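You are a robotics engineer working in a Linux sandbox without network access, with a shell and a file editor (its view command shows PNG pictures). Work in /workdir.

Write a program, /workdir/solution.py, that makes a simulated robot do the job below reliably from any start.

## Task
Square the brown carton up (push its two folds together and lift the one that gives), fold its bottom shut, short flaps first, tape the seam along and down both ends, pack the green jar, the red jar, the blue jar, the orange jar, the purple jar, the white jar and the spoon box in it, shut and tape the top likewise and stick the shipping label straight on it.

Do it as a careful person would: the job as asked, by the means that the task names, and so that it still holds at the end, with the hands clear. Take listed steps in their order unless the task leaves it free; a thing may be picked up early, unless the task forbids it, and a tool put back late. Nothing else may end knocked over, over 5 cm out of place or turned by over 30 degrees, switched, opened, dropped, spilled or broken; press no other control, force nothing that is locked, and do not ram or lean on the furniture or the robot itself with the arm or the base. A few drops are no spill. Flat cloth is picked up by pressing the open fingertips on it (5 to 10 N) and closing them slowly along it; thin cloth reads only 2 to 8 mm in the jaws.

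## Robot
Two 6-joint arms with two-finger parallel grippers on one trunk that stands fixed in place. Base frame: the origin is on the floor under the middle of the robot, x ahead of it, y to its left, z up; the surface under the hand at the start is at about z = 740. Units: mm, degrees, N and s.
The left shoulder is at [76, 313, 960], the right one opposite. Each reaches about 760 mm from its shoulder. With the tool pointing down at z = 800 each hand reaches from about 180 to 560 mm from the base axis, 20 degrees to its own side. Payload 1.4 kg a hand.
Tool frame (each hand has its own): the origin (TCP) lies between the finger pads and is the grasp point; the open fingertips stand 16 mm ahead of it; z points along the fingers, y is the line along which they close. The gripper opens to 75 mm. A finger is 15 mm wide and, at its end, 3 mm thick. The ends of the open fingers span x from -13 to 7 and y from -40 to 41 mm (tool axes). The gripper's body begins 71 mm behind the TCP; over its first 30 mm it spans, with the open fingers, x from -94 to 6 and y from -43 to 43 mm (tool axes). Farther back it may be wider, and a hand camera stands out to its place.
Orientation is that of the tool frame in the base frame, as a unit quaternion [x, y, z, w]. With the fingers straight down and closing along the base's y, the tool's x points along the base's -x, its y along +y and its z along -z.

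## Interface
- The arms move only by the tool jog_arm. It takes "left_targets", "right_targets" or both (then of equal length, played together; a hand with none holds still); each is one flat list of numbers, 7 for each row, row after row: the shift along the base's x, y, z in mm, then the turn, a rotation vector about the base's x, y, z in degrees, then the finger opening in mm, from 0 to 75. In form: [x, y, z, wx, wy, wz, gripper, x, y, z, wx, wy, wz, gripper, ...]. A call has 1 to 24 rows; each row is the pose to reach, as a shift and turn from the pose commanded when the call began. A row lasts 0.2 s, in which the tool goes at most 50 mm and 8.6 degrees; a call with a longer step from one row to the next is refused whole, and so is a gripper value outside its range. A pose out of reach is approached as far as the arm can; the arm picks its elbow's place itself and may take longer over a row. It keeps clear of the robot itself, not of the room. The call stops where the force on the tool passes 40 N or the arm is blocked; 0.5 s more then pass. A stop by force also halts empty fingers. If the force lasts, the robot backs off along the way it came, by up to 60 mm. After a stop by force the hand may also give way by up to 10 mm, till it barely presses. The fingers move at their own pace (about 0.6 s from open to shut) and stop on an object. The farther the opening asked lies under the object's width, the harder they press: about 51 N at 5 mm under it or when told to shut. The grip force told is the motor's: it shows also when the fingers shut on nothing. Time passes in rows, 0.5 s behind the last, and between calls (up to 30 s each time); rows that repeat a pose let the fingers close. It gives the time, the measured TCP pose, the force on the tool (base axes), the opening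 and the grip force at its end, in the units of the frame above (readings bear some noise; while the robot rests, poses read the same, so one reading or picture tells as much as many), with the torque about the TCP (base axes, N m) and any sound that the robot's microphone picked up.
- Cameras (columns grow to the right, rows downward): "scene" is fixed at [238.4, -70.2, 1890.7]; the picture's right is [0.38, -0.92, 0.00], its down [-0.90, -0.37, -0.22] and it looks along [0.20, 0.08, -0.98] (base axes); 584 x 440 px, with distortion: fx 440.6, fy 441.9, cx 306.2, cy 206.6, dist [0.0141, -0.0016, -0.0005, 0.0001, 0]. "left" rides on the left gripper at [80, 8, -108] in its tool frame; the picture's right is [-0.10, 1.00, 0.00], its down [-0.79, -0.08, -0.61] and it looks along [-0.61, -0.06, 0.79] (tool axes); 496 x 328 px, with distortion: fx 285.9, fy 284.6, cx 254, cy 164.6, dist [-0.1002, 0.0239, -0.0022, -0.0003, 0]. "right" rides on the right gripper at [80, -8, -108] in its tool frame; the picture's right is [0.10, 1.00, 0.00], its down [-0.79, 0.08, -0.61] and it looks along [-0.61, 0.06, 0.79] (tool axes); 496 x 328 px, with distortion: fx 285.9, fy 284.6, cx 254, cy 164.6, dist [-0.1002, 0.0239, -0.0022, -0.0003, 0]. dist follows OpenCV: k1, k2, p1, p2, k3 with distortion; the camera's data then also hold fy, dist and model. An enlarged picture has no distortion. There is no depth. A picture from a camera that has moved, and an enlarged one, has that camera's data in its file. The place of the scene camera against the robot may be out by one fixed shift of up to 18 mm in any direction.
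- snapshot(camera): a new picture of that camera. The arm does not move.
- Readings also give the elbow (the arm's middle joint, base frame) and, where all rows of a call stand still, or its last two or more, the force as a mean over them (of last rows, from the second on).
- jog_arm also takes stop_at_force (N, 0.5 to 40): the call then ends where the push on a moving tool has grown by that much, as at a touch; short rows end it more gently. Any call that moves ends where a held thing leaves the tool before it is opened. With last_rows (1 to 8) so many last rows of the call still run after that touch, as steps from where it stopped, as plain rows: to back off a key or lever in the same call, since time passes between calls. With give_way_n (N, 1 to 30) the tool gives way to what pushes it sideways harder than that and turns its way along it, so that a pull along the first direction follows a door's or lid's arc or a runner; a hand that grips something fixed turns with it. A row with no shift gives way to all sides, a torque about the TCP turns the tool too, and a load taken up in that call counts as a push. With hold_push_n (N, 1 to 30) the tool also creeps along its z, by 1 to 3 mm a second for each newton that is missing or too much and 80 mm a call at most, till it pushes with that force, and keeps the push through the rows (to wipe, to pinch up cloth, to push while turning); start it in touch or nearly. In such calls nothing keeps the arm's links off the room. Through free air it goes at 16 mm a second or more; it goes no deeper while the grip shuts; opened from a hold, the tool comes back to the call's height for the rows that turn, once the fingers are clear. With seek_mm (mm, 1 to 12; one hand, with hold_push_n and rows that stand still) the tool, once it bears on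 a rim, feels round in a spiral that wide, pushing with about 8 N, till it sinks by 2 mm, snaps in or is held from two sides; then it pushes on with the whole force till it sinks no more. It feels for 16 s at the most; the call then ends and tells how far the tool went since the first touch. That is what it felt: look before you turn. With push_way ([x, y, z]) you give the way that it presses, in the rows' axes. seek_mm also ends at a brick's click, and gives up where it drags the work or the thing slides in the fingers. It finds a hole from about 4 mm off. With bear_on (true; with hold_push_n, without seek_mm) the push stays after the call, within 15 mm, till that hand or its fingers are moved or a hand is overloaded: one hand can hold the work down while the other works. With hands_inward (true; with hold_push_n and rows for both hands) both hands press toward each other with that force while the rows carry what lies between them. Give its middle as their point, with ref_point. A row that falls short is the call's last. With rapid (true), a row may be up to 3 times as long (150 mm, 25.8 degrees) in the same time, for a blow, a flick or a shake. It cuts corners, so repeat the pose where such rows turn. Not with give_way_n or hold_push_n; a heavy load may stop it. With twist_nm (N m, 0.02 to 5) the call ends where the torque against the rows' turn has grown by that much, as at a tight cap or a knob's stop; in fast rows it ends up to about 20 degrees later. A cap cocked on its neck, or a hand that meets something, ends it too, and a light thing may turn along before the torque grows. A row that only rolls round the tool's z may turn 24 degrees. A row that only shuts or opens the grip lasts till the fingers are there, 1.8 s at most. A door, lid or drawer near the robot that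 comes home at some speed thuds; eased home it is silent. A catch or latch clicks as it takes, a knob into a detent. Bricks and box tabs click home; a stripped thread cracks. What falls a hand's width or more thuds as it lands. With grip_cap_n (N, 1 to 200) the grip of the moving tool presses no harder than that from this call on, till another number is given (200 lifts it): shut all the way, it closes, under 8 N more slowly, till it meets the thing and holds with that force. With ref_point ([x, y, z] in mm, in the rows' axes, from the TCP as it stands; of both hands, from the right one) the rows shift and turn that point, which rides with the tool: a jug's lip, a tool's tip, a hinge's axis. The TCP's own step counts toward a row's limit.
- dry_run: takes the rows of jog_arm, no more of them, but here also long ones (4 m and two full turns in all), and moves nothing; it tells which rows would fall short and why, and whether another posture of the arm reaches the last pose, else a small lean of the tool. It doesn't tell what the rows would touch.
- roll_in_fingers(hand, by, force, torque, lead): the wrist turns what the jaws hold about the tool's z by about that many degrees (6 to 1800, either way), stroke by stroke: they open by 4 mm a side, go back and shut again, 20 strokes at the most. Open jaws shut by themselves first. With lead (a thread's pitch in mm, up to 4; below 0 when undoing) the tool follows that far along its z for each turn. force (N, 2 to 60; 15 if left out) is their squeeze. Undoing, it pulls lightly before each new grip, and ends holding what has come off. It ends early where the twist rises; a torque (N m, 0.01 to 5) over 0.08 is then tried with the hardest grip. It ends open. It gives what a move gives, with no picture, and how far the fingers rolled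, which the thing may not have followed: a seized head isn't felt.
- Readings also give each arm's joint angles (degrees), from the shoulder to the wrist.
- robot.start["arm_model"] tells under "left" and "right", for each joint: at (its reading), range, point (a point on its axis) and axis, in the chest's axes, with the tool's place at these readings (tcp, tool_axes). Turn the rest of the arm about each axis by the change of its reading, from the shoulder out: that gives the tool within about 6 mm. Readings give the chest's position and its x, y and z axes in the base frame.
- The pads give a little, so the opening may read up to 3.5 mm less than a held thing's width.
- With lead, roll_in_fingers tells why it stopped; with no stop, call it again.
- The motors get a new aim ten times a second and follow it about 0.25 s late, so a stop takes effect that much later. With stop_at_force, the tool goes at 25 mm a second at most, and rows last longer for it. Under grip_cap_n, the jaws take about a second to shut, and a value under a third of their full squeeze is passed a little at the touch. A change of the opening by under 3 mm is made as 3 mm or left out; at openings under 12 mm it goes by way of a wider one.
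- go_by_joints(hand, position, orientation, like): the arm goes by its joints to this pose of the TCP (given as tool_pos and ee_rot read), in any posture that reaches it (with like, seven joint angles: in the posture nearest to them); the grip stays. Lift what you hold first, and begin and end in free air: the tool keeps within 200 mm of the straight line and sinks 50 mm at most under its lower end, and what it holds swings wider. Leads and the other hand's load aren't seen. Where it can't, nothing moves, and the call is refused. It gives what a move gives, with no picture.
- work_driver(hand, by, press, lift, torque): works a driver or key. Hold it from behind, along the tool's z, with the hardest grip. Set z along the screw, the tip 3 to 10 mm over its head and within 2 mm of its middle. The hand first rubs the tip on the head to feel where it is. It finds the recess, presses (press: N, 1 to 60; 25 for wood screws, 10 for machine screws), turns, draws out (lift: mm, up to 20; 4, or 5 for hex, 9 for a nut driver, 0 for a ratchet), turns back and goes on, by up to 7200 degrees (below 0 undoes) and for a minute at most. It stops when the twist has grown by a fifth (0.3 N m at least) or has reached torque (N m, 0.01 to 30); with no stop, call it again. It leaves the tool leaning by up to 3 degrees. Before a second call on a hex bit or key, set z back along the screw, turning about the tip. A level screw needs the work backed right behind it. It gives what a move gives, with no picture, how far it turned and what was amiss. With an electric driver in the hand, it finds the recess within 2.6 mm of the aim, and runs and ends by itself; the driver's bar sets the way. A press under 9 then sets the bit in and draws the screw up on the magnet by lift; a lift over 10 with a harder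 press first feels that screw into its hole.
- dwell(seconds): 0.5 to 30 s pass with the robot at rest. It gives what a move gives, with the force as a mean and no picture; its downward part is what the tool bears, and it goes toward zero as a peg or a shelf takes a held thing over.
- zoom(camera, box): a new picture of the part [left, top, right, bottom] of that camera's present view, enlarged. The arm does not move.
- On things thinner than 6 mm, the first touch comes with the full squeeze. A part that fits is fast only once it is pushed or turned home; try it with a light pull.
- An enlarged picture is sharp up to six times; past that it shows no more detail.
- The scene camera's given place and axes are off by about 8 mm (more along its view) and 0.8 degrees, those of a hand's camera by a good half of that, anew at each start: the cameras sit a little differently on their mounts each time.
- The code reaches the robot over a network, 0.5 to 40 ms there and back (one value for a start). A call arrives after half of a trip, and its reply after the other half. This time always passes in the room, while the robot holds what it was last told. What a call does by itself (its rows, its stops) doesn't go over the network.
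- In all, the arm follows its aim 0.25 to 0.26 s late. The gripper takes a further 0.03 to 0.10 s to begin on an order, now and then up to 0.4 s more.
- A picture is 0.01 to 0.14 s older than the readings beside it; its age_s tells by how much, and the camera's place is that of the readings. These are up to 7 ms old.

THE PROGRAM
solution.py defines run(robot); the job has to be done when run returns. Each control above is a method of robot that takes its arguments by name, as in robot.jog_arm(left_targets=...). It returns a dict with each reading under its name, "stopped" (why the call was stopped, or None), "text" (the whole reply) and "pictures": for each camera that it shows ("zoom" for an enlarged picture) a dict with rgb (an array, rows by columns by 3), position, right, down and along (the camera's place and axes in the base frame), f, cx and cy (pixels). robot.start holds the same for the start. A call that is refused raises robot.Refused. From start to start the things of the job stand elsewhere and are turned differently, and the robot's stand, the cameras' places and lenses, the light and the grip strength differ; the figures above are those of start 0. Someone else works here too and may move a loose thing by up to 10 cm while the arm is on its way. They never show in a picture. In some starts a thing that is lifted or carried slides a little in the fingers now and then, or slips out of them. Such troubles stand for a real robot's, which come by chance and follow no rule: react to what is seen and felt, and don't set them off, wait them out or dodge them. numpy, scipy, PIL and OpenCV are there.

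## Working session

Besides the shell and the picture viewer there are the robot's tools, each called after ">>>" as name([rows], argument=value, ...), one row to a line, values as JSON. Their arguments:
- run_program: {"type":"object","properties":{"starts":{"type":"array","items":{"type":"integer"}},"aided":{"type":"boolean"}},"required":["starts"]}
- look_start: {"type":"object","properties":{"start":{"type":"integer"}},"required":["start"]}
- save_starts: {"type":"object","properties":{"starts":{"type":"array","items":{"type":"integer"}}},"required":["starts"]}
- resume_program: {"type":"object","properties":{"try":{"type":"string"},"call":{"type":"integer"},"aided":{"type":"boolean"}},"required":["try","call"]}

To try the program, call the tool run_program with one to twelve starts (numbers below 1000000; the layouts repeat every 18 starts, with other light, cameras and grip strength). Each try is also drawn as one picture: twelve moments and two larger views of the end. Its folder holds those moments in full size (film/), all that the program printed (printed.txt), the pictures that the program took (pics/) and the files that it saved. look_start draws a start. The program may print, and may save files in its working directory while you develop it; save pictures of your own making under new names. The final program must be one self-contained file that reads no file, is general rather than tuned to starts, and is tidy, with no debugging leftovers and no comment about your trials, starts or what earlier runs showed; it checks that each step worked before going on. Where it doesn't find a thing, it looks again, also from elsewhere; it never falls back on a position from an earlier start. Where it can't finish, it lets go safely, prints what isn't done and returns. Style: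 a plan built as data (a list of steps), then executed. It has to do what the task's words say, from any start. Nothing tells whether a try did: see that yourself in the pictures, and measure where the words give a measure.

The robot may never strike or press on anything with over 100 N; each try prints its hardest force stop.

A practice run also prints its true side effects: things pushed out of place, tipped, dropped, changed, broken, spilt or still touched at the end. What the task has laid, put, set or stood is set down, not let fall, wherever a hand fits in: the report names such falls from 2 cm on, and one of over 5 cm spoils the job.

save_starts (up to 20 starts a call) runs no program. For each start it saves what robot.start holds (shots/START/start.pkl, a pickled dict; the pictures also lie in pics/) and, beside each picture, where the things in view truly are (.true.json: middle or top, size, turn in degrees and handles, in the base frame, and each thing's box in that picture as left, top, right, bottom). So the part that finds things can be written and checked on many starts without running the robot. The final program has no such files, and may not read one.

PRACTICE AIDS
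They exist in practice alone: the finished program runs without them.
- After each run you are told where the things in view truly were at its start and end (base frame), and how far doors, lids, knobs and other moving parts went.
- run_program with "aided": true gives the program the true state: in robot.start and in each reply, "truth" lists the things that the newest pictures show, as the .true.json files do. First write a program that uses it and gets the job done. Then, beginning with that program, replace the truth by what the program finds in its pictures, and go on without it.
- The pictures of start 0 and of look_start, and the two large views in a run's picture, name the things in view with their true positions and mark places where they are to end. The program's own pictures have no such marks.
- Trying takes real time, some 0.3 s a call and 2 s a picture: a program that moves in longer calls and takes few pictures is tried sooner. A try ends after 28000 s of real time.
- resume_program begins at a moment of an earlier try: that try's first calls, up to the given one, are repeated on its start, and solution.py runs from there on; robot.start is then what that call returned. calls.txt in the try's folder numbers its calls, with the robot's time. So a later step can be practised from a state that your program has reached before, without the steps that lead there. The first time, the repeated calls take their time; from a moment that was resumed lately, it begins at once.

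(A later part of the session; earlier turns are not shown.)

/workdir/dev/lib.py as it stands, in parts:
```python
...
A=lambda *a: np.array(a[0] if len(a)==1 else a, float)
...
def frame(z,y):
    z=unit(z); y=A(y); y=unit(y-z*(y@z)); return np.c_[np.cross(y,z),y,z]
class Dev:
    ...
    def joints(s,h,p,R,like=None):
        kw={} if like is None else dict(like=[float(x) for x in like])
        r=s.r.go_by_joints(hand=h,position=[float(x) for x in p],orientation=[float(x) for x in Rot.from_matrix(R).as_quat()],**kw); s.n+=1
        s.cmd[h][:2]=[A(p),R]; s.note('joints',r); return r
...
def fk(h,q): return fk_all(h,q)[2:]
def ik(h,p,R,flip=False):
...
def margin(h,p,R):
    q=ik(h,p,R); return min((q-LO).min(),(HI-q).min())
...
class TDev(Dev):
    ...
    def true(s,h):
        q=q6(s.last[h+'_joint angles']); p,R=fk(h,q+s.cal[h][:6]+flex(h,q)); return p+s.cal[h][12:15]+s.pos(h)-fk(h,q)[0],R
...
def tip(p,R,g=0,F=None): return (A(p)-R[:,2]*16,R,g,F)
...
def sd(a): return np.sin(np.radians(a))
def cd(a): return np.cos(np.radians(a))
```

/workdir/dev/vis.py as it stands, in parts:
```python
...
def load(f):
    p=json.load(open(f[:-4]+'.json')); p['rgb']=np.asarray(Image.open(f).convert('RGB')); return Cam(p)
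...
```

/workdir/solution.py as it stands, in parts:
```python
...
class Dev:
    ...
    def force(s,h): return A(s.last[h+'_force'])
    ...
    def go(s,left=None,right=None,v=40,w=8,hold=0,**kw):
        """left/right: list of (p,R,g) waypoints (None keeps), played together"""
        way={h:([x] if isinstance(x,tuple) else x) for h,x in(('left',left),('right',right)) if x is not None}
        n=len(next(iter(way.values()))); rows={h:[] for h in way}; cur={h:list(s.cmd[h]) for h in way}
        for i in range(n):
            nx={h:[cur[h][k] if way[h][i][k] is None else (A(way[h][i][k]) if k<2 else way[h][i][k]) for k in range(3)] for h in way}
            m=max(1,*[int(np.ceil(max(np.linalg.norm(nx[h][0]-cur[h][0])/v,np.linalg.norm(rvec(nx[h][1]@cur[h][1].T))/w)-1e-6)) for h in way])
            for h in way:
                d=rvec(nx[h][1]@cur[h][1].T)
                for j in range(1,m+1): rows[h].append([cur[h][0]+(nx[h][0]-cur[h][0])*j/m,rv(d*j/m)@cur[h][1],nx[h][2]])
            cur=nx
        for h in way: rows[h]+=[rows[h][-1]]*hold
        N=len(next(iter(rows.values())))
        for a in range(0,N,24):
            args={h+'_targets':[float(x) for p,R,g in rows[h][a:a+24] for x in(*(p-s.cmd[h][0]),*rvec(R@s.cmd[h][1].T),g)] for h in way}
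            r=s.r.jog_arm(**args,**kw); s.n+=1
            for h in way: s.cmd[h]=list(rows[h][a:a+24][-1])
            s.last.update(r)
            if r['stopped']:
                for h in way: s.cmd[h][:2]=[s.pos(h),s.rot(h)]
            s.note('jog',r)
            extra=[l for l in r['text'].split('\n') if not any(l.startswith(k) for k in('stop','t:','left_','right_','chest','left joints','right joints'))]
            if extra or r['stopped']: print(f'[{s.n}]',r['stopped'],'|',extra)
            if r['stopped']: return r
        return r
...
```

View /workdir/pics/m.png

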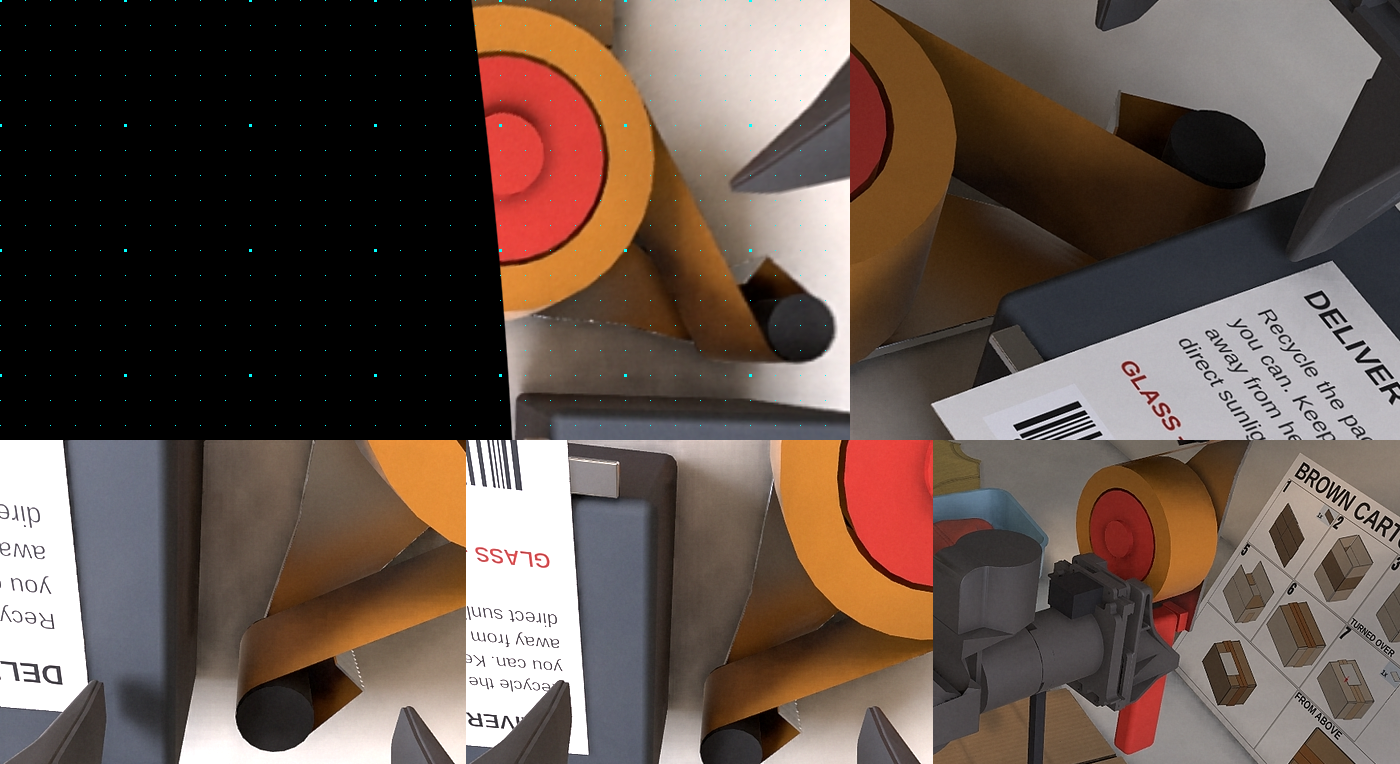

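```bash
cd /workdir/dev; cat > lay.py <<'E'
import json,glob,numpy as np
def truth(s):
    T={}
    for f in glob.glob(f'/workdir/shots/{s}/pics/*.true.json'):
        d=json.load(open(f))
        for t in (d if isinstance(d,list) else d.get('things',d)): T[t['name']]=t
    return T
def flat(s):
    T=truth(s); c=T.get('brown carton')
    if not c: return None
    a=np.radians(c['yaw']+90); R=np.array([[np.cos(a),-np.sin(a)],[np.sin(a),np.cos(a)]]); return np.array(c['centre'][:2])+R@[0,-75],c['yaw']+90
FL={s:flat(s) for s in range(18) if flat(s)}
E
cat > f1.py <<'E'
from lib import *
from lay import FL
Z=A(0,0,1)
def gun(roller,t,e,beta,gx):
    G=np.c_[-cd(e)*t-sd(e)*Z,-sd(e)*t+cd(e)*Z,np.cross(Z,t)]
    return roller+G@A(gx-235,32,0),G@frame([sd(beta),0,-cd(beta)],[0,1,0])
def score(c,chi,beta,gx,tops=(909,838)):
    t=A(cd(chi),sd(chi),0); m=99
    for top in tops:
        for s,dz,e in((-126,-45,92),(-126,12,88),(0,12,70),(126,12,45),(126,-45,45),(126,-45,62)):
            m=min(m,margin('right',*gun(A(*c,top+dz)+t*s,t,e,beta,gx)))
    return m
for beta in(30,45,55):
  print('beta',beta,'chi',list(range(120,280,15)))
  for s in(3,7,10,6,2,5,14,11,15):
    c,y=FL[s]; print(s,c.round(),[int(max(score(c,chi,beta,30),-9)) for chi in range(120,280,15)])
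E
python3 f1.py
```

```text
beta 30 chi [120, 135, 150, 165, 180, 195, 210, 225, 240, 255, 270]
3 [259. 144.] [-9, -9, -9, -9, -9, -9, -9, -9, -9, -9, -9]
7 [315. -71.] [-9, -9, -9, -9, -9, -9, -9, -9, -9, -9, -9]
10 [309.  52.] [-9, -9, -9, -9, -9, -9, -9, -9, -9, -9, -9]
6 [373. -70.] [-9, -9, -9, -9, -9, -9, -9, -9, -9, -9, -9]
2 [401.  59.] [-9, -9, -9, -9, -9, -9, -9, -9, -9, -9, -9]
5 [ 473. -120.] [-9, -9, -9, -9, -9, -9, -9, -9, -9, -9, -9]
14 [518. -22.] [-9, -9, -9, -9, -9, -9, -9, -9, -9, -9, -9]
11 [482.  77.] [-9, -9, -9, -9, -9, -9, -9, -9, -9, -9, -9]
15 [ 448. -125.] [-9, -9, -9, -9, -9, -9, -9, -9, -9, -9, -9]
beta 45 chi [120, 135, 150, 165, 180, 195, 210, 225, 240, 255, 270]
3 [259. 144.] [-9, -9, -9, -9, -9, -9, -9, -9, -9, -9, -9]
7 [315. -71.] [-9, -9, -9, -9, -9, -9, -9, -9, -9, -9, -9]
10 [309.  52.] [-9, -9, -9, -9, -9, -9, -9, -9, -9, -9, -9]
6 [373. -70.] [-9, -9, -9, -9, -9, -9, -9, -9, -9, -9, -9]
2 [401.  59.] [-9, -9, -9, -9, -9, -9, -9, -9, -9, -9, -9]
5 [ 473. -120.] [-9, -9, -9, -9, -9, -9, -9, -9, -9, -9, -9]
14 [518. -22.] [-9, -9, -9, -9, -9, -9, -9, -9, -9, -9, -9]
11 [482.  77.] [-9, -9, -9, -9, -9, -9, -9, -9, -9, -9, -9]
15 [ 448. -125.] [-9, -9, -9, -9, -9, -9, -9, -9, -9, -9, -9]
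beta 55 chi [120, 135, 150, 165, 180, 195, 210, 225, 240, 255, 270]
3 [259. 144.] [-9, -9, -9, -9, -9, -9, -9, -9, -9, -9, -9]
7 [315. -71.] [-9, -9, -9, -9, -9, -9, -9, -9, -9, -9, -9]
10 [309.  52.] [-9, -9, -9, -9, -9, -9, -9, -9, -9, -9, -9]
6 [373. -70.] [-9, -9, -9, -9, -9, -9, -9, -9, -9, -9, -9]
2 [401.  59.] [-9, -9, -9, -9, -9, -9, -9, -9, -9, -9, -9]
5 [ 473. -120.] [-9, -9, -9, -9, -9, -9, -9, -9, -9, -9, -9]
14 [518. -22.] [-9, -9, -9, -9, -9, -9, -9, -9, -9, -9, -9]
11 [482.  77.] [-9, -9, -9, -9, -9, -9, -9, -9, -9, -9, -9]
15 [ 448. -125.] [-9, -9, -9, -9, -9, -9, -9, -9, -9, -9, -9]
```

```bash
cd /workdir/dev; cat > f2.py <<'E'
exec(open('f1.py').read().split('for beta in')[0])
for c,chi in(((373,-70),180),((373,-70),210),((473,-120),195)):
  for beta in (20,45):
    t=A(cd(chi),sd(chi),0); print(c,chi,beta)
    for top in(909,838):
      print('  ',[ik('right',*gun(A(*c,top+dz)+t*s,t,e,beta,30)).round().astype(int).tolist() for s,dz,e in((-126,-45,92),(0,12,70),(126,12,45),(126,-45,62))])
E
python3 f2.py
```

```text
(373, -70) 180 20
   [[7, 46, 56, 62, 21, 110], [12, -11, 121, 26, 27, 117], [48, -72, 158, 20, 63, 126], [28, -53, 159, 11, 41, 129]]
   [[7, 48, 69, 47, 21, 110], [12, -6, 134, 8, 27, 117], [48, -80, 174, 12, 63, 126], [28, -45, 175, -12, 41, 129]]
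(373, -70) 180 45
   [[999, 999, 999, 999, 999, 999], [18, -12, 104, 53, 54, 112], [88, -61, 141, 45, 118, 143], [46, -52, 142, 41, 75, 131]]
   [[10, 52, 44, 77, 45, 104], [18, -12, 121, 37, 54, 112], [88, -68, 158, 35, 118, 143], [46, -55, 158, 27, 75, 131]]
(373, -70) 210 20
   [[999, 999, 999, 999, 999, 999], [9, 31, 70, 114, 23, 32], [-15, -2, 127, 119, 34, -25], [-5, 8, 121, 105, 30, 3]]
   [[999, 999, 999, 999, 999, 999], [9, 32, 84, 98, 23, 32], [-15, 7, 136, 101, 34, -25], [-5, 16, 129, 88, 30, 3]]
(373, -70) 210 45
   [[999, 999, 999, 999, 999, 999], [11, 15, 74, 91, 42, 63], [-24, -23, 124, 108, 35, 1], [-5, -16, 121, 87, 40, 38]]
   [[999, 999, 999, 999, 999, 999], [11, 13, 92, 74, 42, 63], [-24, -22, 140, 91, 35, 1], [-5, -13, 135, 70, 40, 38]]
(473, -120) 195 20
   [[999, 999, 999, 999, 999, 999], [0, 41, 52, 108, 20, 47], [-14, 1, 119, 105, 20, -4], [-8, 11, 112, 93, 22, 22]]
   [[999, 999, 999, 999, 999, 999], [0, 40, 70, 92, 20, 47], [-14, 8, 130, 88, 20, -4], [-8, 19, 121, 77, 22, 22]]
(473, -120) 195 45
   [[999, 999, 999, 999, 999, 999], [3, 26, 58, 88, 42, 73], [-16, -27, 125, 75, 30, 44], [-6, -11, 117, 69, 39, 59]]
   [[999, 999, 999, 999, 999, 999], [3, 23, 80, 70, 42, 73], [-16, -27, 141, 59, 30, 44], [-6, -8, 131, 52, 39, 59]]
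```

```bash
cd /workdir/dev; cat > f3.py <<'E'
exec(open('f1.py').read().split('def score')[0])
def gun2(roller,t,e,beta,gx,rev):
    G=np.c_[-cd(e)*t-sd(e)*Z,-sd(e)*t+cd(e)*Z,np.cross(Z,t)]
    return roller+G@A(gx-235,32,0),G@frame([sd(beta),0,-cd(beta)],[0,-1 if rev else 1,0])
def score(c,chi,beta,gx,rev,tops=(909,838)):
    t=A(cd(chi),sd(chi),0); m=99
    for top in tops:
        for s,dz,e in((-126,-45,90),(-126,12,80),(0,12,65),(126,12,45),(126,-45,45),(126,-45,62)):
            m=min(m,margin('right',*gun2(A(*c,top+dz)+t*s,t,e,beta,gx,rev)))
            if m<-30: return m
    return m
for rev in(0,1):
  print('rev',rev)
  for s in(3,7,10,6,2,5,14,11,15):
    c,y=FL[s]; R=sorted([(int(score(c+[0,dy],chi,beta,45,rev)),chi,beta,dy) for chi in range(0,360,15) for beta in(-15,0,15,30,45,55) for dy in(0,-70)])[::-1]
    print(s,c.round(),R[:3],[r for r in R if r[3]==0][:2])
print('probe')
for chi in(180,195,210):
    t=A(cd(chi),sd(chi),0); print(chi,[int(margin('right',*gun2(A(373,-150,765)+t*s,t,e,40,30,0))) for s,e in((-70,60),(70,60),(70,90),(70,120),(70,145),(70,160))])
E
python3 f3.py
```

```text
rev 0
3 [259. 144.] [(-9, 210, 15, -70), (-24, 195, 30, -70), (-25, 195, 15, -70)] [(-26, 195, 30, 0), (-30, 180, 45, 0)]
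7 [315. -71.] [(1, 195, 30, 0), (-4, 195, 15, 0), (-23, 195, 45, 0)] [(1, 195, 30, 0), (-4, 195, 15, 0)]
10 [309.  52.] [(-12, 195, 30, -70), (-14, 195, 30, 0), (-16, 195, 15, -70)] [(-14, 195, 30, 0), (-19, 195, 15, 0)]
6 [373. -70.] [(0, 180, 30, -70), (-1, 180, 15, -70), (-8, 180, 30, 0)] [(-8, 180, 30, 0), (-20, 180, 45, 0)]
2 [401.  59.] [(-15, 180, 30, -70), (-20, 180, 15, -70), (-27, 180, 15, 0)] [(-27, 180, 15, 0), (-30, 180, -15, 0)]
5 [ 473. -120.] [(-18, 165, 15, 0), (-21, 150, 30, -70), (-24, 150, 15, -70)] [(-18, 165, 15, 0), (-29, 150, 30, 0)]
14 [518. -22.] [(-19, 165, 15, -70), (-28, 150, 30, -70), (-29, 165, 15, 0)] [(-29, 165, 15, 0), (-31, 135, 55, 0)]
11 [482.  77.] [(-30, 150, 45, 0), (-30, 90, 55, 0), (-31, 150, 30, -70)] [(-30, 150, 45, 0), (-30, 90, 55, 0)]
15 [ 448. -125.] [(-12, 165, 15, -70), (-13, 165, 30, 0), (-18, 165, 15, 0)] [(-13, 165, 30, 0), (-18, 165, 15, 0)]
rev 1
3 [259. 144.] [(47, 180, 30, 0), (44, 165, 15, 0), (36, 165, 30, 0)] [(47, 180, 30, 0), (44, 165, 15, 0)]
7 [315. -71.] [(27, 150, 30, 0), (23, 165, 45, 0), (23, 150, 30, -70)] [(27, 150, 30, 0), (23, 165, 45, 0)]
10 [309.  52.] [(39, 165, 30, 0), (35, 150, 15, 0), (30, 165, 30, -70)] [(39, 165, 30, 0), (35, 150, 15, 0)]
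6 [373. -70.] [(34, 150, 30, 0), (32, 135, 15, 0), (28, 150, 45, 0)] [(34, 150, 30, 0), (32, 135, 15, 0)]
2 [401.  59.] [(44, 150, 15, 0), (40, 150, 30, 0), (40, 150, 30, -70)] [(44, 150, 15, 0), (40, 150, 30, 0)]
5 [ 473. -120.] [(41, 135, 30, 0), (38, 120, 15, 0), (35, 120, 30, -70)] [(41, 135, 30, 0), (38, 120, 15, 0)]
14 [518. -22.] [(46, 135, 30, -70), (46, 135, 15, 0), (43, 135, 30, 0)] [(46, 135, 15, 0), (43, 135, 30, 0)]
11 [482.  77.] [(47, 135, 15, -70), (45, 135, 15, 0), (44, 150, 15, 0)] [(45, 135, 15, 0), (44, 150, 15, 0)]
15 [ 448. -125.] [(38, 135, 30, 0), (35, 120, 15, 0), (32, 120, 30, -70)] [(38, 135, 30, 0), (35, 120, 15, 0)]
probe
180 [29, 14, 29, 1, -911, -911]
195 [32, 31, 15, -17, -911, -911]
210 [23, 11, -1, -911, -911, -911]
```

```bash
cd /workdir
mkdir -p src; cat > src/a_geometry.py <<'E'
"""Square, fold, tape, pack and label a shipping carton with two soft-jointed arms.

Lengths are in mm, angles in degrees, forces in N. A pose is a 4 x 4 matrix in the base frame;
most functions also take whole arrays of poses, so that many ways of doing a step can be
compared at once.
"""
import itertools
from collections import namedtuple

import cv2
import numpy as np
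from scipy import ndimage, sparse
from scipy.optimize import least_squares
from scipy.spatial.transform import Rotation


class Trouble(Exception):
    """A step could not be done, or did not have its effect."""


# ---------------------------------------------------------------------------------------------
# Geometry
# ---------------------------------------------------------------------------------------------

X, Y, Z = np.eye(3)
DOWN = np.diag([-1.0, 1.0, -1.0, 1.0])
TABLE = 740.0


def vec(*parts):
    return np.stack(np.broadcast_arrays(*parts), -1).astype(float)


def sin(angle):
    return np.sin(np.radians(angle))


def cos(angle):
    return np.cos(np.radians(angle))


def atan2(y, x):
    return np.degrees(np.arctan2(y, x))


def wrap(angle, period=360):
    return (angle + period / 2) % period - period / 2


def norm(v):
    return np.linalg.norm(v, axis=-1)


def unit(v):
    return np.asarray(v, float) / norm(v)[..., None]


def shift(*parts):
    """A pure shift, from a vector or from its three parts."""
    offset = vec(*parts) if len(parts) == 3 else np.asarray(parts[0], float)
    pose = np.broadcast_to(np.eye(4), offset.shape[:-1] + (4, 4)).copy()
    pose[..., :3, 3] = offset
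    return pose


def rot(axis, angle):
    """A pure turn about a unit axis."""
    cross = np.zeros((4, 4))
    cross[:3, :3] = np.cross(np.eye(3), axis)
    angle = np.asarray(angle, float)[..., None, None]
    return np.eye(4) + sin(angle) * cross + (1 - cos(angle)) * (cross @ cross)


def twist(numbers):
    """The pose given by a shift and a rotation vector."""
    numbers = np.asarray(numbers, float)
    pose = shift(numbers[..., :3])
    pose[..., :3, :3] = Rotation.from_rotvec(numbers[..., 3:6], degrees=True).as_matrix()
    return pose


def turn_between(a, b):
    """The rotation vector, in base axes, that takes pose a to pose b."""
    turn = b[..., :3, :3] @ np.swapaxes(a[..., :3, :3], -1, -2)
    return Rotation.from_matrix(turn).as_rotvec(degrees=True)


def blend(a, b, share):
    """The poses at these shares of the straight way from a to b."""
    share = np.asarray(share, float)[..., None]
    pose = twist(np.concatenate([share * np.zeros(3), share * turn_between(a, b)], -1)) @ a
    pose[..., :3, 3] = place(a) + share * (place(b) - place(a))
    return pose


def inv(pose):
    back = np.zeros_like(pose)
    back[..., :3, :3] = np.swapaxes(pose[..., :3, :3], -1, -2)
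    back[..., :3, 3] = -np.einsum('...ij,...j->...i', back[..., :3, :3], place(pose))
    back[..., 3, 3] = 1
    return back


def place(pose):
    return pose[..., :3, 3]


def heading(pose):
    return atan2(pose[..., 1, 0], pose[..., 0, 0])


def along(pose, direction):
    return np.einsum('...ij,...j->...i', pose[..., :3, :3], np.asarray(direction, float))


def at(pose, point):
    return along(pose, point) + place(pose)


def on_table(x, y, yaw=0):
    return shift(x, y, TABLE) @ rot(Z, yaw)


def choices(**ranges):
    """All combinations of the named values, as one column of shape (n, 1) for each name."""
    columns = np.array(list(itertools.product(*ranges.values())), float).T[..., None]
    return namedtuple('Choices', ranges)(*columns)


Solid = namedtuple('Solid', 'pose half rounding', defaults=(0,))


def block(pose, low, high):
    """The solid between two corners given in this frame."""
    low, high = np.asarray(low, float), np.asarray(high, float)
    return Solid(pose @ shift((low + high) / 2), np.abs(high - low) / 2)


def drum(pose, radius, height):
    """An upright cylinder standing on the origin of this frame."""
    return Solid(pose @ shift(0, 0, height / 2), vec(radius, radius, height / 2), radius)


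def distance(solid, points):
    """Signed distances of points (..., n, 3) from a solid."""
    local = (points - place(solid.pose)[..., None, :]) @ solid.pose[..., :3, :3]
    x, y, z = np.moveaxis(np.abs(local) - solid.half + solid.rounding * (X + Y), -1, 0)
    side = np.hypot(np.maximum(x, 0), np.maximum(y, 0)) + np.minimum(np.maximum(x, y), 0)
    side -= solid.rounding
    return np.hypot(np.maximum(side, 0), np.maximum(z, 0)) + np.minimum(np.maximum(side, z), 0)


def gap(balls, solids):
    """The least room between balls (..., n, 4: centre and radius) and the solids."""
    least = np.full(balls.shape[:-2], 999.0)
    for solid in solids:
        least = np.minimum(least, (distance(solid, balls[..., :3]) - balls[..., 3]).min(-1))
    return least


def gap_between(a, b):
    """The least room between two sets of balls."""
    apart = norm(a[..., :, None, :3] - b[..., None, :, :3])
    return (apart - a[..., :, None, 3] - b[..., None, :, 3]).min((-1, -2))


def carried(pose, balls):
    """Balls given in a frame, in the base frame."""
    centres = balls[..., :3] @ np.swapaxes(pose[..., :3, :3], -1, -2) + place(pose)[..., None, :]
    return np.concatenate([centres, np.broadcast_to(balls[..., 3:], centres.shape[:-1] + (1,))], -1)


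E
cat > src/b_arm.py <<'E'
# ---------------------------------------------------------------------------------------------
# The arms: kinematics and shape
# ---------------------------------------------------------------------------------------------

HANDS = ('left', 'right')
OTHER = {'left': 'right', 'right': 'left'}
SIDE = {'left': -1, 'right': 1}
BASE = {hand: vec(60, -300 * side, 960) for hand, side in SIDE.items()}
JOINT_LOW = vec(-148, -88, 2, -88, 2, -118)
JOINT_HIGH = vec(173, 118, 175, 88, 178, 118)
STIFFNESS = vec(300, 330, 250, 12, 12, 10) * 1000
UPPER_ARM, FOREARM, WRIST, WRIST_TO_TCP = 264, vec(-60, 0, 245), 74, vec(44, 0, 166.3)
LINK_WEIGHTS = ((1, 14.4, (0, 0, 132)), (2, 9.6, (-30, 0, 122)), (3, 4.6, (0, 0, 37)),
                (4, 3.9, (0, 0, 20)), (5, 6.9, (5, 0, 80)))
FLEX_PER_NM = vec(0, 0.05, 0.07, 0.3, 0.3, 0)
PLAY = vec(0, 0, 0, 0.1, 0.1, 0.2)
TIP = 16
FINGER_PROFILE = ((1.5, 3, -6), (12, 5.6, -15), (23, 8, -25), (36, 12.5, -36), (48, 17, -47),
                  (60, 21, -66), (71, 24, -93))


def joint_axes(hand):
    side = SIDE[hand]
    return np.array([side * Z, Y, Y, Y, side * X, side * Z])


def link_frames(hand, joints):
    """The frames of the six links, each with its origin on its joint."""
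    angles = np.moveaxis(joints - vec(0, 0, 0, 0, 90, 0), -1, 0)
    offsets = (BASE[hand], 20 * X, UPPER_ARM * Z, FOREARM, WRIST * Z, 0 * Z)
    frames, frame = [], np.eye(4)
    for offset, axis, angle in zip(offsets, joint_axes(hand), angles):
        frame = frame @ shift(offset) @ rot(axis, angle)
        frames.append(frame)
    return frames


def forward(hand, joints):
    return link_frames(hand, joints)[5] @ shift(WRIST_TO_TCP)


def inverse(hand, pose):
    """The joint angles for a pose; the elbow angle is negative where it is too far away."""
    wrist = at(pose, -WRIST_TO_TCP) - BASE[hand]
    swing = atan2(wrist[..., 1], wrist[..., 0])
    local = rot(Z, -swing) @ pose
    lean = np.degrees(np.arcsin(np.clip(-local[..., 1, 2], -1, 1)))
    slope = wrap(atan2(local[..., 0, 2], local[..., 2, 2]) - 120) + 120
    roll = heading(rot(X, -lean) @ rot(Y, -slope) @ local)
    out = np.hypot(wrist[..., 0], wrist[..., 1]) - 20 - WRIST * sin(slope)
    up = wrist[..., 2] - WRIST * cos(slope)
    lower, crank = norm(FOREARM), atan2(-FOREARM[0], FOREARM[2])
    cosine = (out ** 2 + up ** 2 - UPPER_ARM ** 2 - lower ** 2) / (2 * UPPER_ARM * lower)
    bend = np.degrees(np.arccos(np.clip(cosine, -1, 1)))
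    shoulder = atan2(out, up) - atan2(lower * sin(bend), UPPER_ARM + lower * cos(bend))
    elbow = np.where(cosine < 1, bend + crank, -100 * cosine)
    side = SIDE[hand]
    return vec(side * swing, shoulder, elbow, slope - shoulder - elbow, 90 + side * lean, side * roll)


def joint_room(joints):
    """Degrees left before the nearest joint limit; a nearly straight elbow counts as one."""
    room = np.minimum(joints - JOINT_LOW, JOINT_HIGH - joints)
    return np.minimum(room.min(-1), (joints[..., 2] - 22) / 2)


def joint_torques(hand, frames, point, force, link=5):
    """What a force at a point of this link does to each joint, in N mm."""
    torques = [(along(frame, axis) * np.cross(point - place(frame), force)).sum(-1) * (n <= link)
               for n, (frame, axis) in enumerate(zip(frames, joint_axes(hand)))]
    return vec(*torques)


def flex(hand, joints):
    """How far the arm's own weight bends the joints beyond their readings."""
    frames = link_frames(hand, joints)
    torque = sum(joint_torques(hand, frames, at(frames[link], middle), -weight * Z, link)
                 for link, weight, middle in LINK_WEIGHTS) / 1000
    return FLEX_PER_NM * torque + PLAY * np.tanh(torque / 0.1)


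def finger_shape():
    """Balls that fill one finger, its inner face at y = 0; the first two are its tip."""
    return np.array([(x, thick / 2, TIP - depth, thick / 2)
                     for depth, thick, back in FINGER_PROFILE
                     for x in np.linspace(7 - thick / 2, back + thick / 2, 2 + int(depth ** 0.5 / 2.4))])


FINGER = finger_shape()
HAND_BODY = np.array(
    [(x, y, -80, 14) for x in (-81, -56, -31, -6) for y in (-29, 0, 29)]
    + [(x, y, z, 2) for x in (-93, 6) for y in (-41, 41) for z in (-72, -90)]
    + [(-44, 0, z, 29) for z in (-110, -145, -180)] + [(-85, 0, -104, 14)]
    + [(x, 0, -127, 8) for x in (0, 20, 40, 60)] + [(90, 0, -125, 24)], float)
LINK_SHAPES = {1: np.array([(0, 0, z, 42) for z in (90, 180, 264)], float),
               2: np.array([(-60, 0, z, 42) for z in (10, 70, 130, 190, 245)], float),
               3: np.array([(-40, 0, 30, 38), (-65, 0, 74, 40)], float)}


def finger_balls(opening, first=0):
    """Both fingers in the tool frame, from ball number `first` on."""
    one = FINGER[first:] + np.asarray(opening, float)[..., None, None] * vec(0, 0.5, 0, 0)
    return np.concatenate([one, one * vec(1, -1, 1, 1)], -2)


def body_balls(hand, joints):
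    """The arm and the hand without its fingers."""
    frames = link_frames(hand, joints)
    parts = [carried(frames[link], shape) for link, shape in LINK_SHAPES.items()]
    return np.concatenate(parts + [carried(frames[5] @ shift(WRIST_TO_TCP), HAND_BODY)], -2)


def arm_balls(hand, pose, opening):
    fingers = carried(pose, finger_balls(opening))
    return np.concatenate([body_balls(hand, inverse(hand, pose)), fingers], -2)


E
cat > dev/f4.py <<'E'
import glob
for f in sorted(glob.glob('/workdir/src/[ab]*.py')): exec(open(f).read())
import lib,time
rng=np.random.default_rng(0)
for h in HANDS:
    q=rng.uniform([-60,-30,30,-80,10,-110],[60,60,150,80,170,110],(5,6)); T=forward(h,q)
    print(np.abs(inverse(h,T)-q).max(-1).round(3), np.abs(place(T[0])-lib.fk(h,q[0])[0]).max(), np.abs(flex(h,q)[0]-lib.flex(h,q[0])).max())
q=rng.uniform([-60,-30,30,-80,10,-110],[60,60,150,80,170,110],(500,10,6)); T=forward(h,q)
t=time.time(); B=arm_balls(h,T,30); print(B.shape,time.time()-t); g=gap(B,[drum(on_table(300,0),24,56)]*10); print(time.time()-t)
E
cd dev; python3 f4.py
```

```text
[0. 0. 0. 0. 0.] 5.684341886080802e-14 0.00039863874910250896
[0. 0. 0. 0. 0.] 1.1368683772161603e-13 0.0007259941813460014
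(500, 10, 91, 4) 0.05974078178405762
0.4662168025970459
```

```bash
cd /workdir; ls src dev; wc -l src/*; python3 - <<'E'
import pickle
L=pickle.load(open('/workdir/runs/017_start6/log.pkl','rb'))
print([k for k in L[3].keys()]); print(L[3]['text'][:900])
for e in L:
    if e.get('stopped'): print(repr(e['stopped'])); break
E
head -12 runs/017_start6/calls.txt | cut -c1-200
```

```text
dev:
ba.py
ba2.py
build.sh
cal.py
e1.py
e2.py
e3.py
e4.py
e5.py
e6.py
e7.py
f1.py
f2.py
f3.py
f4.py
fit1.py
fit2.py
last.sh
lay.py
lib.py
mont.py
rl.py
t1.py
t2.py
t3.py
t4.py
t5.py
t6.py
t7.py
vis.py

src:
a_geometry.py
b_arm.py
  172 src/a_geometry.py
  117 src/b_arm.py
  289 total
['stopped', 'text', 't', 'left_tool_pos', 'left_ee_rot', 'left_force', 'left_torque', 'left_width', 'left_gripper_force', 'left_joint angles', 'left_elbow', 'right_tool_pos', 'right_ee_rot', 'right_force', 'right_torque', 'right_width', 'right_gripper_force', 'right_joint angles', 'right_elbow', 'chest position', 'chest axes', 'truth', 'arm_model', "left joints allow a turn about the tool's z of", "right joints allow a turn about the tool's z of", 'left_mean force', 'right_mean force', 'kind', 'n', 'cmd', 'cams', 'state', 'cal']
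t: 10.0
left_tool_pos: [352.6, 123.1, 760.3]
left_ee_rot: [-0.047, 0.968, -0.227, 0.094]
left_force: [-0.1, 3.0, 2.7]
left_torque: [0.04, 0.0, 0.0]
left_width: 0.0
left_gripper_force: 42.3
left_joint angles: [18.3, 29.1, 0.0, 130.1, 0.3, 69.8, 27.5]
left_elbow: [201.1, 252.9, 1191.0]
right_tool_pos: [352.2, -165.7, 894.2]
right_ee_rot: [0.015, 0.972, 0.179, 0.149]
right_force: [-1.7, -11.3, 10.2]
right_torque: [-0.38, 0.05, 0.0]
right_width: 34.8
right_gripper_force: 2.8
right_joint angles: [14.4, 3.2, 0.0, 124.1, 30.2, 75.0, 19.2]
right_elbow: [94.1, -290.9, 1224.0]
left joints allow a turn about the tool's z of: [150.0, -90.0]
right joints allow a turn about the tool's z of: [100.0, -150.0]
chest position: [-0.4, 0.1, 959.9]
chest axes: [[1.0, 0.0, 0.0002], [0.0, 1.0, 0.0001], [-0.0002, -0.0001, 1.0]]
'stopped in row 5 (right hand): the force on the tool passed its limit at 50 N (the readings are from after the stop); the commanded pose is now the measured one'
1 1.9 s jog_arm
2 4.7 s jog_arm
3 10.0 s jog_arm
4 12.1 s jog_arm
5 13.3 s jog_arm
6 14.6 s jog_arm
7 15.9 s jog_arm
8 19.0 s jog_arm
9 20.6 s jog_arm
10 22.5 s jog_arm
11 23.8 s jog_arm
12 25.3 s jog_arm
```

```bash
cd /workdir; cat > src/c_motion.py <<'E'
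# ---------------------------------------------------------------------------------------------
# Moving the arms. Aims are true poses; the errors of the readings and the give of the soft
# joints under a load or a wanted push are made up for in the commands.
# ---------------------------------------------------------------------------------------------

Aim = namedtuple('Aim', 'pose opening force', defaults=(None, (0, 0, 0)))
Load = namedtuple('Load', 'weight middle balls')
NO_LOAD = Load(0, 0 * Z, np.zeros((0, 4)))
ROWS_PER_CALL, ROW_SHIFT, ROW_TURN = 24, 48, 8.3
HOME = vec(-10, -5, 95, 70, 90, 0)


class Arm:
    """One arm: what it reads, what it was told, and how its readings err."""

    def __init__(self, hand, reply):
        self.hand = hand
        self.joint_error, self.base_error, self.camera_error = np.zeros(6), np.zeros(3), np.zeros(6)
        self.load, self.contact, self.trim = NO_LOAD, TIP * Z, np.zeros(6)
        self.read(reply)
        self.opening = self.width
        self.accept()

    def read(self, reply):
        self.joints = np.delete(np.array(reply[self.hand + '_joint angles'], float), 2)
        self.reading = shift(reply[self.hand + '_tool_pos'])
        self.reading[:3, :3] = Rotation.from_quat(reply[self.hand + '_ee_rot']).as_matrix()
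        self.width = reply[self.hand + '_width']

    def accept(self):
        """After a stop the robot takes the measured pose as the commanded one."""
        self.command, self.aim, self.force = self.reading, self.pose, np.zeros(3)

    @property
    def pose(self):
        rounding = place(self.reading) - place(forward(self.hand, self.joints))
        joints = self.joints + self.joint_error + flex(self.hand, self.joints)
        return shift(self.base_error + rounding) @ forward(self.hand, joints)

    def joints_for(self, pose):
        return inverse(self.hand, shift(-self.base_error) @ pose) - self.joint_error

    def pose_for(self, joints):
        return shift(self.base_error) @ forward(self.hand, joints + self.joint_error)

    def lead(self, joints, force):
        """How far the command must lead the joints to bear the load and push with this force."""
        frames = link_frames(self.hand, joints)
        tool = frames[5] @ shift(WRIST_TO_TCP)
        torque = (joint_torques(self.hand, frames, at(tool, self.contact), force)
                  + joint_torques(self.hand, frames, at(tool, self.load.middle), self.load.weight * Z))
        return np.degrees(torque / STIFFNESS)

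    def command_for(self, pose, force):
        joints = self.joints_for(pose)
        joints = joints - flex(self.hand, joints) + self.trim
        joints = joints + self.lead(joints, force)
        if (joints < JOINT_LOW).any() or (joints > JOINT_HIGH).any():
            raise Trouble(f'the {self.hand} arm cannot reach')
        return forward(self.hand, joints)

    def push(self):
        """The force that the contact point exerts, from how far the joints trail the command."""
        idle = self.lead(self.joints, np.zeros(3))
        trail = inverse(self.hand, self.command) - self.trim - self.joints - idle
        return np.linalg.lstsq((self.lead(self.joints, np.eye(3)) - idle).T, trail, rcond=None)[0]

    def balls(self, pose=None, opening=None):
        pose = self.aim if pose is None else pose
        own = arm_balls(self.hand, pose, self.opening if opening is None else opening)
        return np.concatenate([own, carried(pose, self.load.balls)], -2)


class Cell:
    """The robot in its room."""

    def __init__(self, robot):
        self.robot = robot
        self.arms = {hand: Arm(hand, robot.start) for hand in HANDS}
        self.things = {'table': [block(np.eye(4), (-300, -1500, 600), (1500, 1500, TABLE))]}

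    def call(self, control, **arguments):
        reply = getattr(self.robot, control)(**arguments)
        for arm in self.arms.values():
            arm.read(reply)
        return reply

    def solids(self, *without):
        return [solid for name, parts in self.things.items() if name not in without for solid in parts]

    def move(self, speed=30, hold=0, stop_at_force=None, **ways):
        """Takes each named hand through its aims, in step with the other, at `speed` mm a row.

        Tells whether a touch ended the move; any other stop is trouble.
        """
        ways = {hand: [way] if isinstance(way, Aim) else list(way) for hand, way in ways.items()}
        now = {hand: Aim(self.arms[hand].aim, self.arms[hand].opening, self.arms[hand].force)
               for hand in ways}
        rows = []
        for aims in zip(*ways.values()):
            goal = {hand: Aim(now[hand].pose if aim.pose is None else aim.pose,
                              now[hand].opening if aim.opening is None else aim.opening,
                              np.asarray(aim.force, float)) for hand, aim in zip(ways, aims)}
            count = max(max(norm(place(goal[hand].pose) - place(now[hand].pose)) / speed,
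                            norm(turn_between(now[hand].pose, goal[hand].pose)) / min(7.5, speed / 3),
                            norm(goal[hand].force - now[hand].force) / 4, 1) for hand in ways)
            for share in np.linspace(0, 1, int(count + 0.99) + 1)[1:]:
                rows.append({hand: Aim(blend(now[hand].pose, goal[hand].pose, share), goal[hand].opening,
                                       now[hand].force + share * (goal[hand].force - now[hand].force))
                             for hand in ways})
            now = goal
        return self.play(rows + rows[-1:] * hold, stop_at_force)

    def play(self, rows, stop_at_force=None):
        """Sends rows of aims to the robot, adding rows wherever a step would be too long."""
        hands = list(rows[0])
        commands, last = [], {hand: self.arms[hand].command for hand in hands}
        for row in rows:
            goal = {hand: self.arms[hand].command_for(aim.pose, aim.force) for hand, aim in row.items()}
            count = max(max(norm(place(goal[hand]) - place(last[hand])) / ROW_SHIFT,
                            norm(turn_between(last[hand], goal[hand])) / ROW_TURN) for hand in hands)
            commands += [(row, {hand: blend(last[hand], goal[hand], share) for hand in hands})
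                         for share in np.linspace(0, 1, int(count) + 2)[1:]]
            last = goal
        options = {'stop_at_force': stop_at_force} if stop_at_force else {}
        for first in range(0, len(commands), ROWS_PER_CALL):
            part = commands[first:first + ROWS_PER_CALL]
            for hand in hands:
                start = self.arms[hand].command
                options[hand + '_targets'] = [
                    float(number) for row, poses in part for number in
                    (*place(poses[hand] - start), *turn_between(start, poses[hand]), row[hand].opening)]
            reply = self.call('jog_arm', **options)
            row, poses = part[-1]
            for hand in hands:
                arm = self.arms[hand]
                (arm.aim, arm.opening, arm.force), arm.command = row[hand], poses[hand]
            if reply['stopped'] or 'commanded pose is now' in reply['text']:
                for hand in hands:
                    self.arms[hand].accept()
                if stop_at_force and 'limit' not in str(reply['stopped']):
                    return True
                raise Trouble(reply['stopped'] or 'an arm fell short of its aim')
        return False

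    def grip(self, hand, opening):
        arm = self.arms[hand]
        self.move(hold=3, **{hand: Aim(None, opening, arm.force)})
        return arm.width

    def room(self, hand, poses, opening, without=(), touched=(), extra=()):
        """Joint room (degrees) and free room (mm) of ways (n, k, 4, 4) for one hand.

        Things named in `without` are left out; the fingertips may reach the solids in `touched`.
        """
        arm = self.arms[hand]
        joint = joint_room(arm.joints_for(poses)).min(-1)
        free, good = np.full(len(poses), -99.0), joint > 0
        opening = np.broadcast_to(opening, poses.shape[:2])[good]
        body = np.concatenate([body_balls(hand, inverse(hand, poses[good])),
                               carried(poses[good], arm.load.balls)], -2)
        solids = self.solids('table', *without) + list(extra)
        free[good] = np.min([gap(body, solids + list(touched) + self.things['table']),
                             gap(carried(poses[good], finger_balls(opening)), solids)], 0).min(-1)
        return joint, free

    def travel(self, hand, pose, opening=None, without=()):
        """Takes a hand to a pose by a way that keeps clear of everything known."""
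        arm = self.arms[hand]
        opening = arm.opening if opening is None else opening
        solids, other = self.solids(*without), self.arms[OTHER[hand]].balls()

        def clearance(joints):
            balls = arm.balls(arm.pose_for(joints), max(opening, arm.opening))
            return np.minimum(gap(balls, solids), gap_between(balls, other) - 10)

        ends = np.array([arm.aim, pose])
        raised = shift(0, 0, vec(0, 50, 110, 190))[:, None] @ ends
        nodes = arm.joints_for(raised.reshape(-1, 4, 4))
        spread = np.random.default_rng(0).normal(0, 25, (90, 6))
        nodes = np.vstack([nodes, HOME, (nodes[0] + nodes[1] + HOME) / 3 + spread,
                           nodes[:2].repeat(15, 0) + spread[:30] / 2])
        nodes = nodes[(joint_room(nodes) > 4) | (np.arange(len(nodes)) < 2)]
        for wanted in (30, 15, 5):
            corners = find_way(nodes, clearance, wanted)
            if corners is not None:
                break
        else:
            raise Trouble(f'no free way for the {hand} arm')
        rows = []
        for a, b in zip(corners, corners[1:]):
            poses = arm.pose_for(np.linspace(a, b, 20))
            count = max(norm(np.diff(place(poses), axis=0)).max() / (25 if arm.load.weight else 40),
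                        norm(turn_between(poses[:-1], poses[1:])).max() / 7.5) * 19
            poses = arm.pose_for(np.linspace(a, b, int(count) + 2)[1:])
            rows += [{hand: Aim(step, opening, np.zeros(3))} for step in (*poses, poses[-1])]
        self.play(rows)

    def go_home(self, *hands):
        for hand in hands:
            self.travel(hand, self.arms[hand].pose_for(HOME))


def find_way(nodes, clearance, wanted):
    """The shortest chain of joint-space nodes from node 0 to node 1 that has enough room.

    Near the two ends, which may lie close to things, the room only has to grow steadily.
    """
    weights = vec(1, 1, 1, 0.5, 0.5, 0.3)
    lengths = norm((nodes[:, None] - nodes) * weights) + 10
    at_ends, checked = clearance(nodes[:2]) - 3, set()
    for _ in range(150):
        total, before = sparse.csgraph.dijkstra(lengths, indices=1, return_predecessors=True)
        if not np.isfinite(total[0]):
            return None
        chain = [0]
        while chain[-1] != 1:
            chain.append(before[chain[-1]])
        for a, b in zip(chain, chain[1:]):
            if (a, b) in checked:
                continue
            steps = np.linspace(nodes[a], nodes[b], int(lengths[a, b] / 1.5))
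            from_ends = norm((steps[:, None] - nodes[:2]) * weights)
            if (clearance(steps) < np.minimum(wanted, (at_ends + from_ends).min(-1))).any():
                lengths[a, b] = lengths[b, a] = np.inf
                break
            checked.add((a, b))
        else:
            return nodes[chain]
    return None


def best(joint, free, cost=0, what='step'):
    """The index of the way with the most joint room and free room, less its cost."""
    score = np.minimum(joint / 12, 1) + np.minimum(free / 15, 1) + (np.minimum(joint, 30) + np.minimum(free, 40)) / 300
    score = np.where((joint > 3) & (free > 0), score - np.ravel(cost), -np.inf)
    if not np.isfinite(score).any():
        raise Trouble(f'no room for the {what}')
    return int(np.argmax(score))


E
cat > dev/aid.py <<'E'
# ---- development aids (never in the final program)
import pickle, time
np.set_printoptions(precision=1, suppress=True, linewidth=170)
CALS={6:{'right':[.48,.1,-.27,1.55,2.06,.45,-4.39,1.97,-.01,.41,-.09,-.02,9.05,1.85,1.63],'left':[.46,.09,-.71,1.65,.39,-3.35,-1.82,1.39,4.37,.1,-.48,.06,9.32,.52,-.32]},
 5:{'right':[-.49,-.29,-.56,-2.99,-2.15,-1.87,3.92,.8,1.47,-.17,.15,-.07,-12.02,-3.02,1.92],'left':[-.04,-.45,.41,.22,.48,-.58,-4.94,1.58,-1.25,.38,-.11,-.02,4.32,-2.34,1.18]}}
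def I(v): return '['+' '.join(f'{x:.0f}' for x in np.ravel(v))+']'
class Dev(Cell):
    def __init__(s,robot,cal=None):
        Cell.__init__(s,robot); s.log=[]; s.n=0; s.truth={}; s.x={}; s.see(robot.start)
        if 'scene' in robot.start.get('pictures',{}): s.scene={k:v for k,v in robot.start['pictures']['scene'].items() if k!='rgb'}
        if cal:
            for h,a in s.arms.items():
                c=np.array(CALS[cal][h]); a.joint_error,a.camera_error,a.base_error=c[:6],c[6:12],c[12:]; a.accept()
    def see(s,r):
        s.t=r['t']; s.fresh={t['name'] for t in r.get('truth',[])}
        for t in r.get('truth',[]): s.truth[t['name']]=t
    def call(s,control,**kw):
        r=Cell.call(s,control,**kw); s.n+=1; s.see(r)
        extra=[l for l in r['text'].split('\n') if l and not any(l.startswith(k) for k in('stops so','t:','left_','right_','chest','left joints','right joints'))]
        if extra and control=='jog_arm' and not('stop_at_force' in kw and len(extra)==1): print(f'[{s.n}]',[e[:150] for e in extra])
        s.log.append(dict({k:v for k,v in r.items() if k not in('pictures','text','arm_model')},n=s.n,control=control,cams={c:{k:v for k,v in p.items() if k!='rgb'} for c,p in r.get('pictures',{}).items()},
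            arms={h:dict(pose=a.pose,reading=a.reading,cam=a.camera_error) for h,a in s.arms.items()}))
        return r
    def mark(s,name):
        """state for resume_program"""
        st={k:v for k,v in s.__dict__.items() if k not in('robot','log')}
        open(f'state_{name}.pkl','wb').write(pickle.dumps(plain(st))); print(f'[mark {name}: call {s.n} t={s.t:.0f}]')
    def save(s): pickle.dump(s.log,open('log.pkl','wb'))
    def snap(s,c): return s.call('snapshot',camera=c)['pictures'][c]
    def zoom_at(s,p,size):
        c=s.scene; d=np.asarray(p,float)-c['position']; z=d@c['along']; u=c['cx']+c['f']*(d@c['right'])/z; v=c['cy']+c['f']*(d@c['down'])/z
        w=min(size*c['f']/z/2,219); u=np.clip(u,w*1.32,584-w*1.32); v=np.clip(v,w,440-w)
        return s.call('zoom',camera='scene',box=[int(b) for b in(max(0,u-w*1.32),v-w,min(584,u+w*1.32),v+w)])
    def st(s,tag='',hs=HANDS):
        o=f'[{s.n}] {tag}'
        for h in hs:
            a=s.arms[h]; p=at(a.pose,a.contact); o+=f' |{h[0].upper()} p{I(p)} e{I(p-at(a.aim,a.contact))} F{a.push()} w{a.width:.0f}'
        print(o)
    def ang(s,tag=''):
        print('   ',tag,' '.join(f"{''.join(w[0] for w in n.split()[2:])}={t['now']:.0f}{'' if n in s.fresh else '?'}" for n,t in sorted(s.truth.items(),key=lambda x:x[0][::-1]) if 'now' in t and 'carton' in n and n not in('brown carton back wall',) and abs(t['now'])>1.5),
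              *[f"{I(t['centre'])} y{t['yaw']:.0f} t{t['tilt']}" for n,t in s.truth.items() if n=='brown carton'])
def plain(o):
    if isinstance(o,tuple) and hasattr(o,'_fields'): return {'@t':type(o).__name__,'v':[plain(x) for x in o]}
    if isinstance(o,dict): return {k:plain(v) for k,v in o.items()}
    if isinstance(o,(list,tuple)): return type(o)(plain(x) for x in o)
    if type(o).__name__ in globals() and hasattr(o,'__dict__'): return {'@o':type(o).__name__,'v':plain(o.__dict__)}
    return o
def unplain(o):
    if isinstance(o,dict):
        if '@t' in o: return globals()[o['@t']](*[unplain(x) for x in o['v']])
        if '@o' in o: x=object.__new__(globals()[o['@o']]); x.__dict__.update(unplain(o['v'])); return x
        return {k:unplain(v) for k,v in o.items()}
    if isinstance(o,(list,tuple)): return type(o)(unplain(x) for x in o)
    return o
def resume(robot,run,name):
    import glob
    d=object.__new__(Dev); d.__dict__.update(unplain(pickle.load(open(glob.glob(f'/workdir/runs/{run}*/state_{name}.pkl')[0],'rb')))); d.robot=robot; d.log=[]
    return d
def truth_things(d):
    for n,t in d.truth.items():
        T=on_table(*t['centre'][:2],t.get('yaw',0)) if 'centre' in t else None
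        if n.endswith('jar'): d.things[n]=[drum(T,24,56)]
        if n=='spoon box': d.things[n]=[block(T,(-58,-17,0),(58,17,32))]
E
cat > dev/b.sh <<'E'
#!/bin/bash
# b.sh experiment.py -> solution.py from src modules + aids + experiment
cd /workdir; cat src/[a-y]*.py dev/aid.py "$@" > solution.py; python3 -m py_compile solution.py
E
chmod +x dev/b.sh
```

```text
(no output)
```

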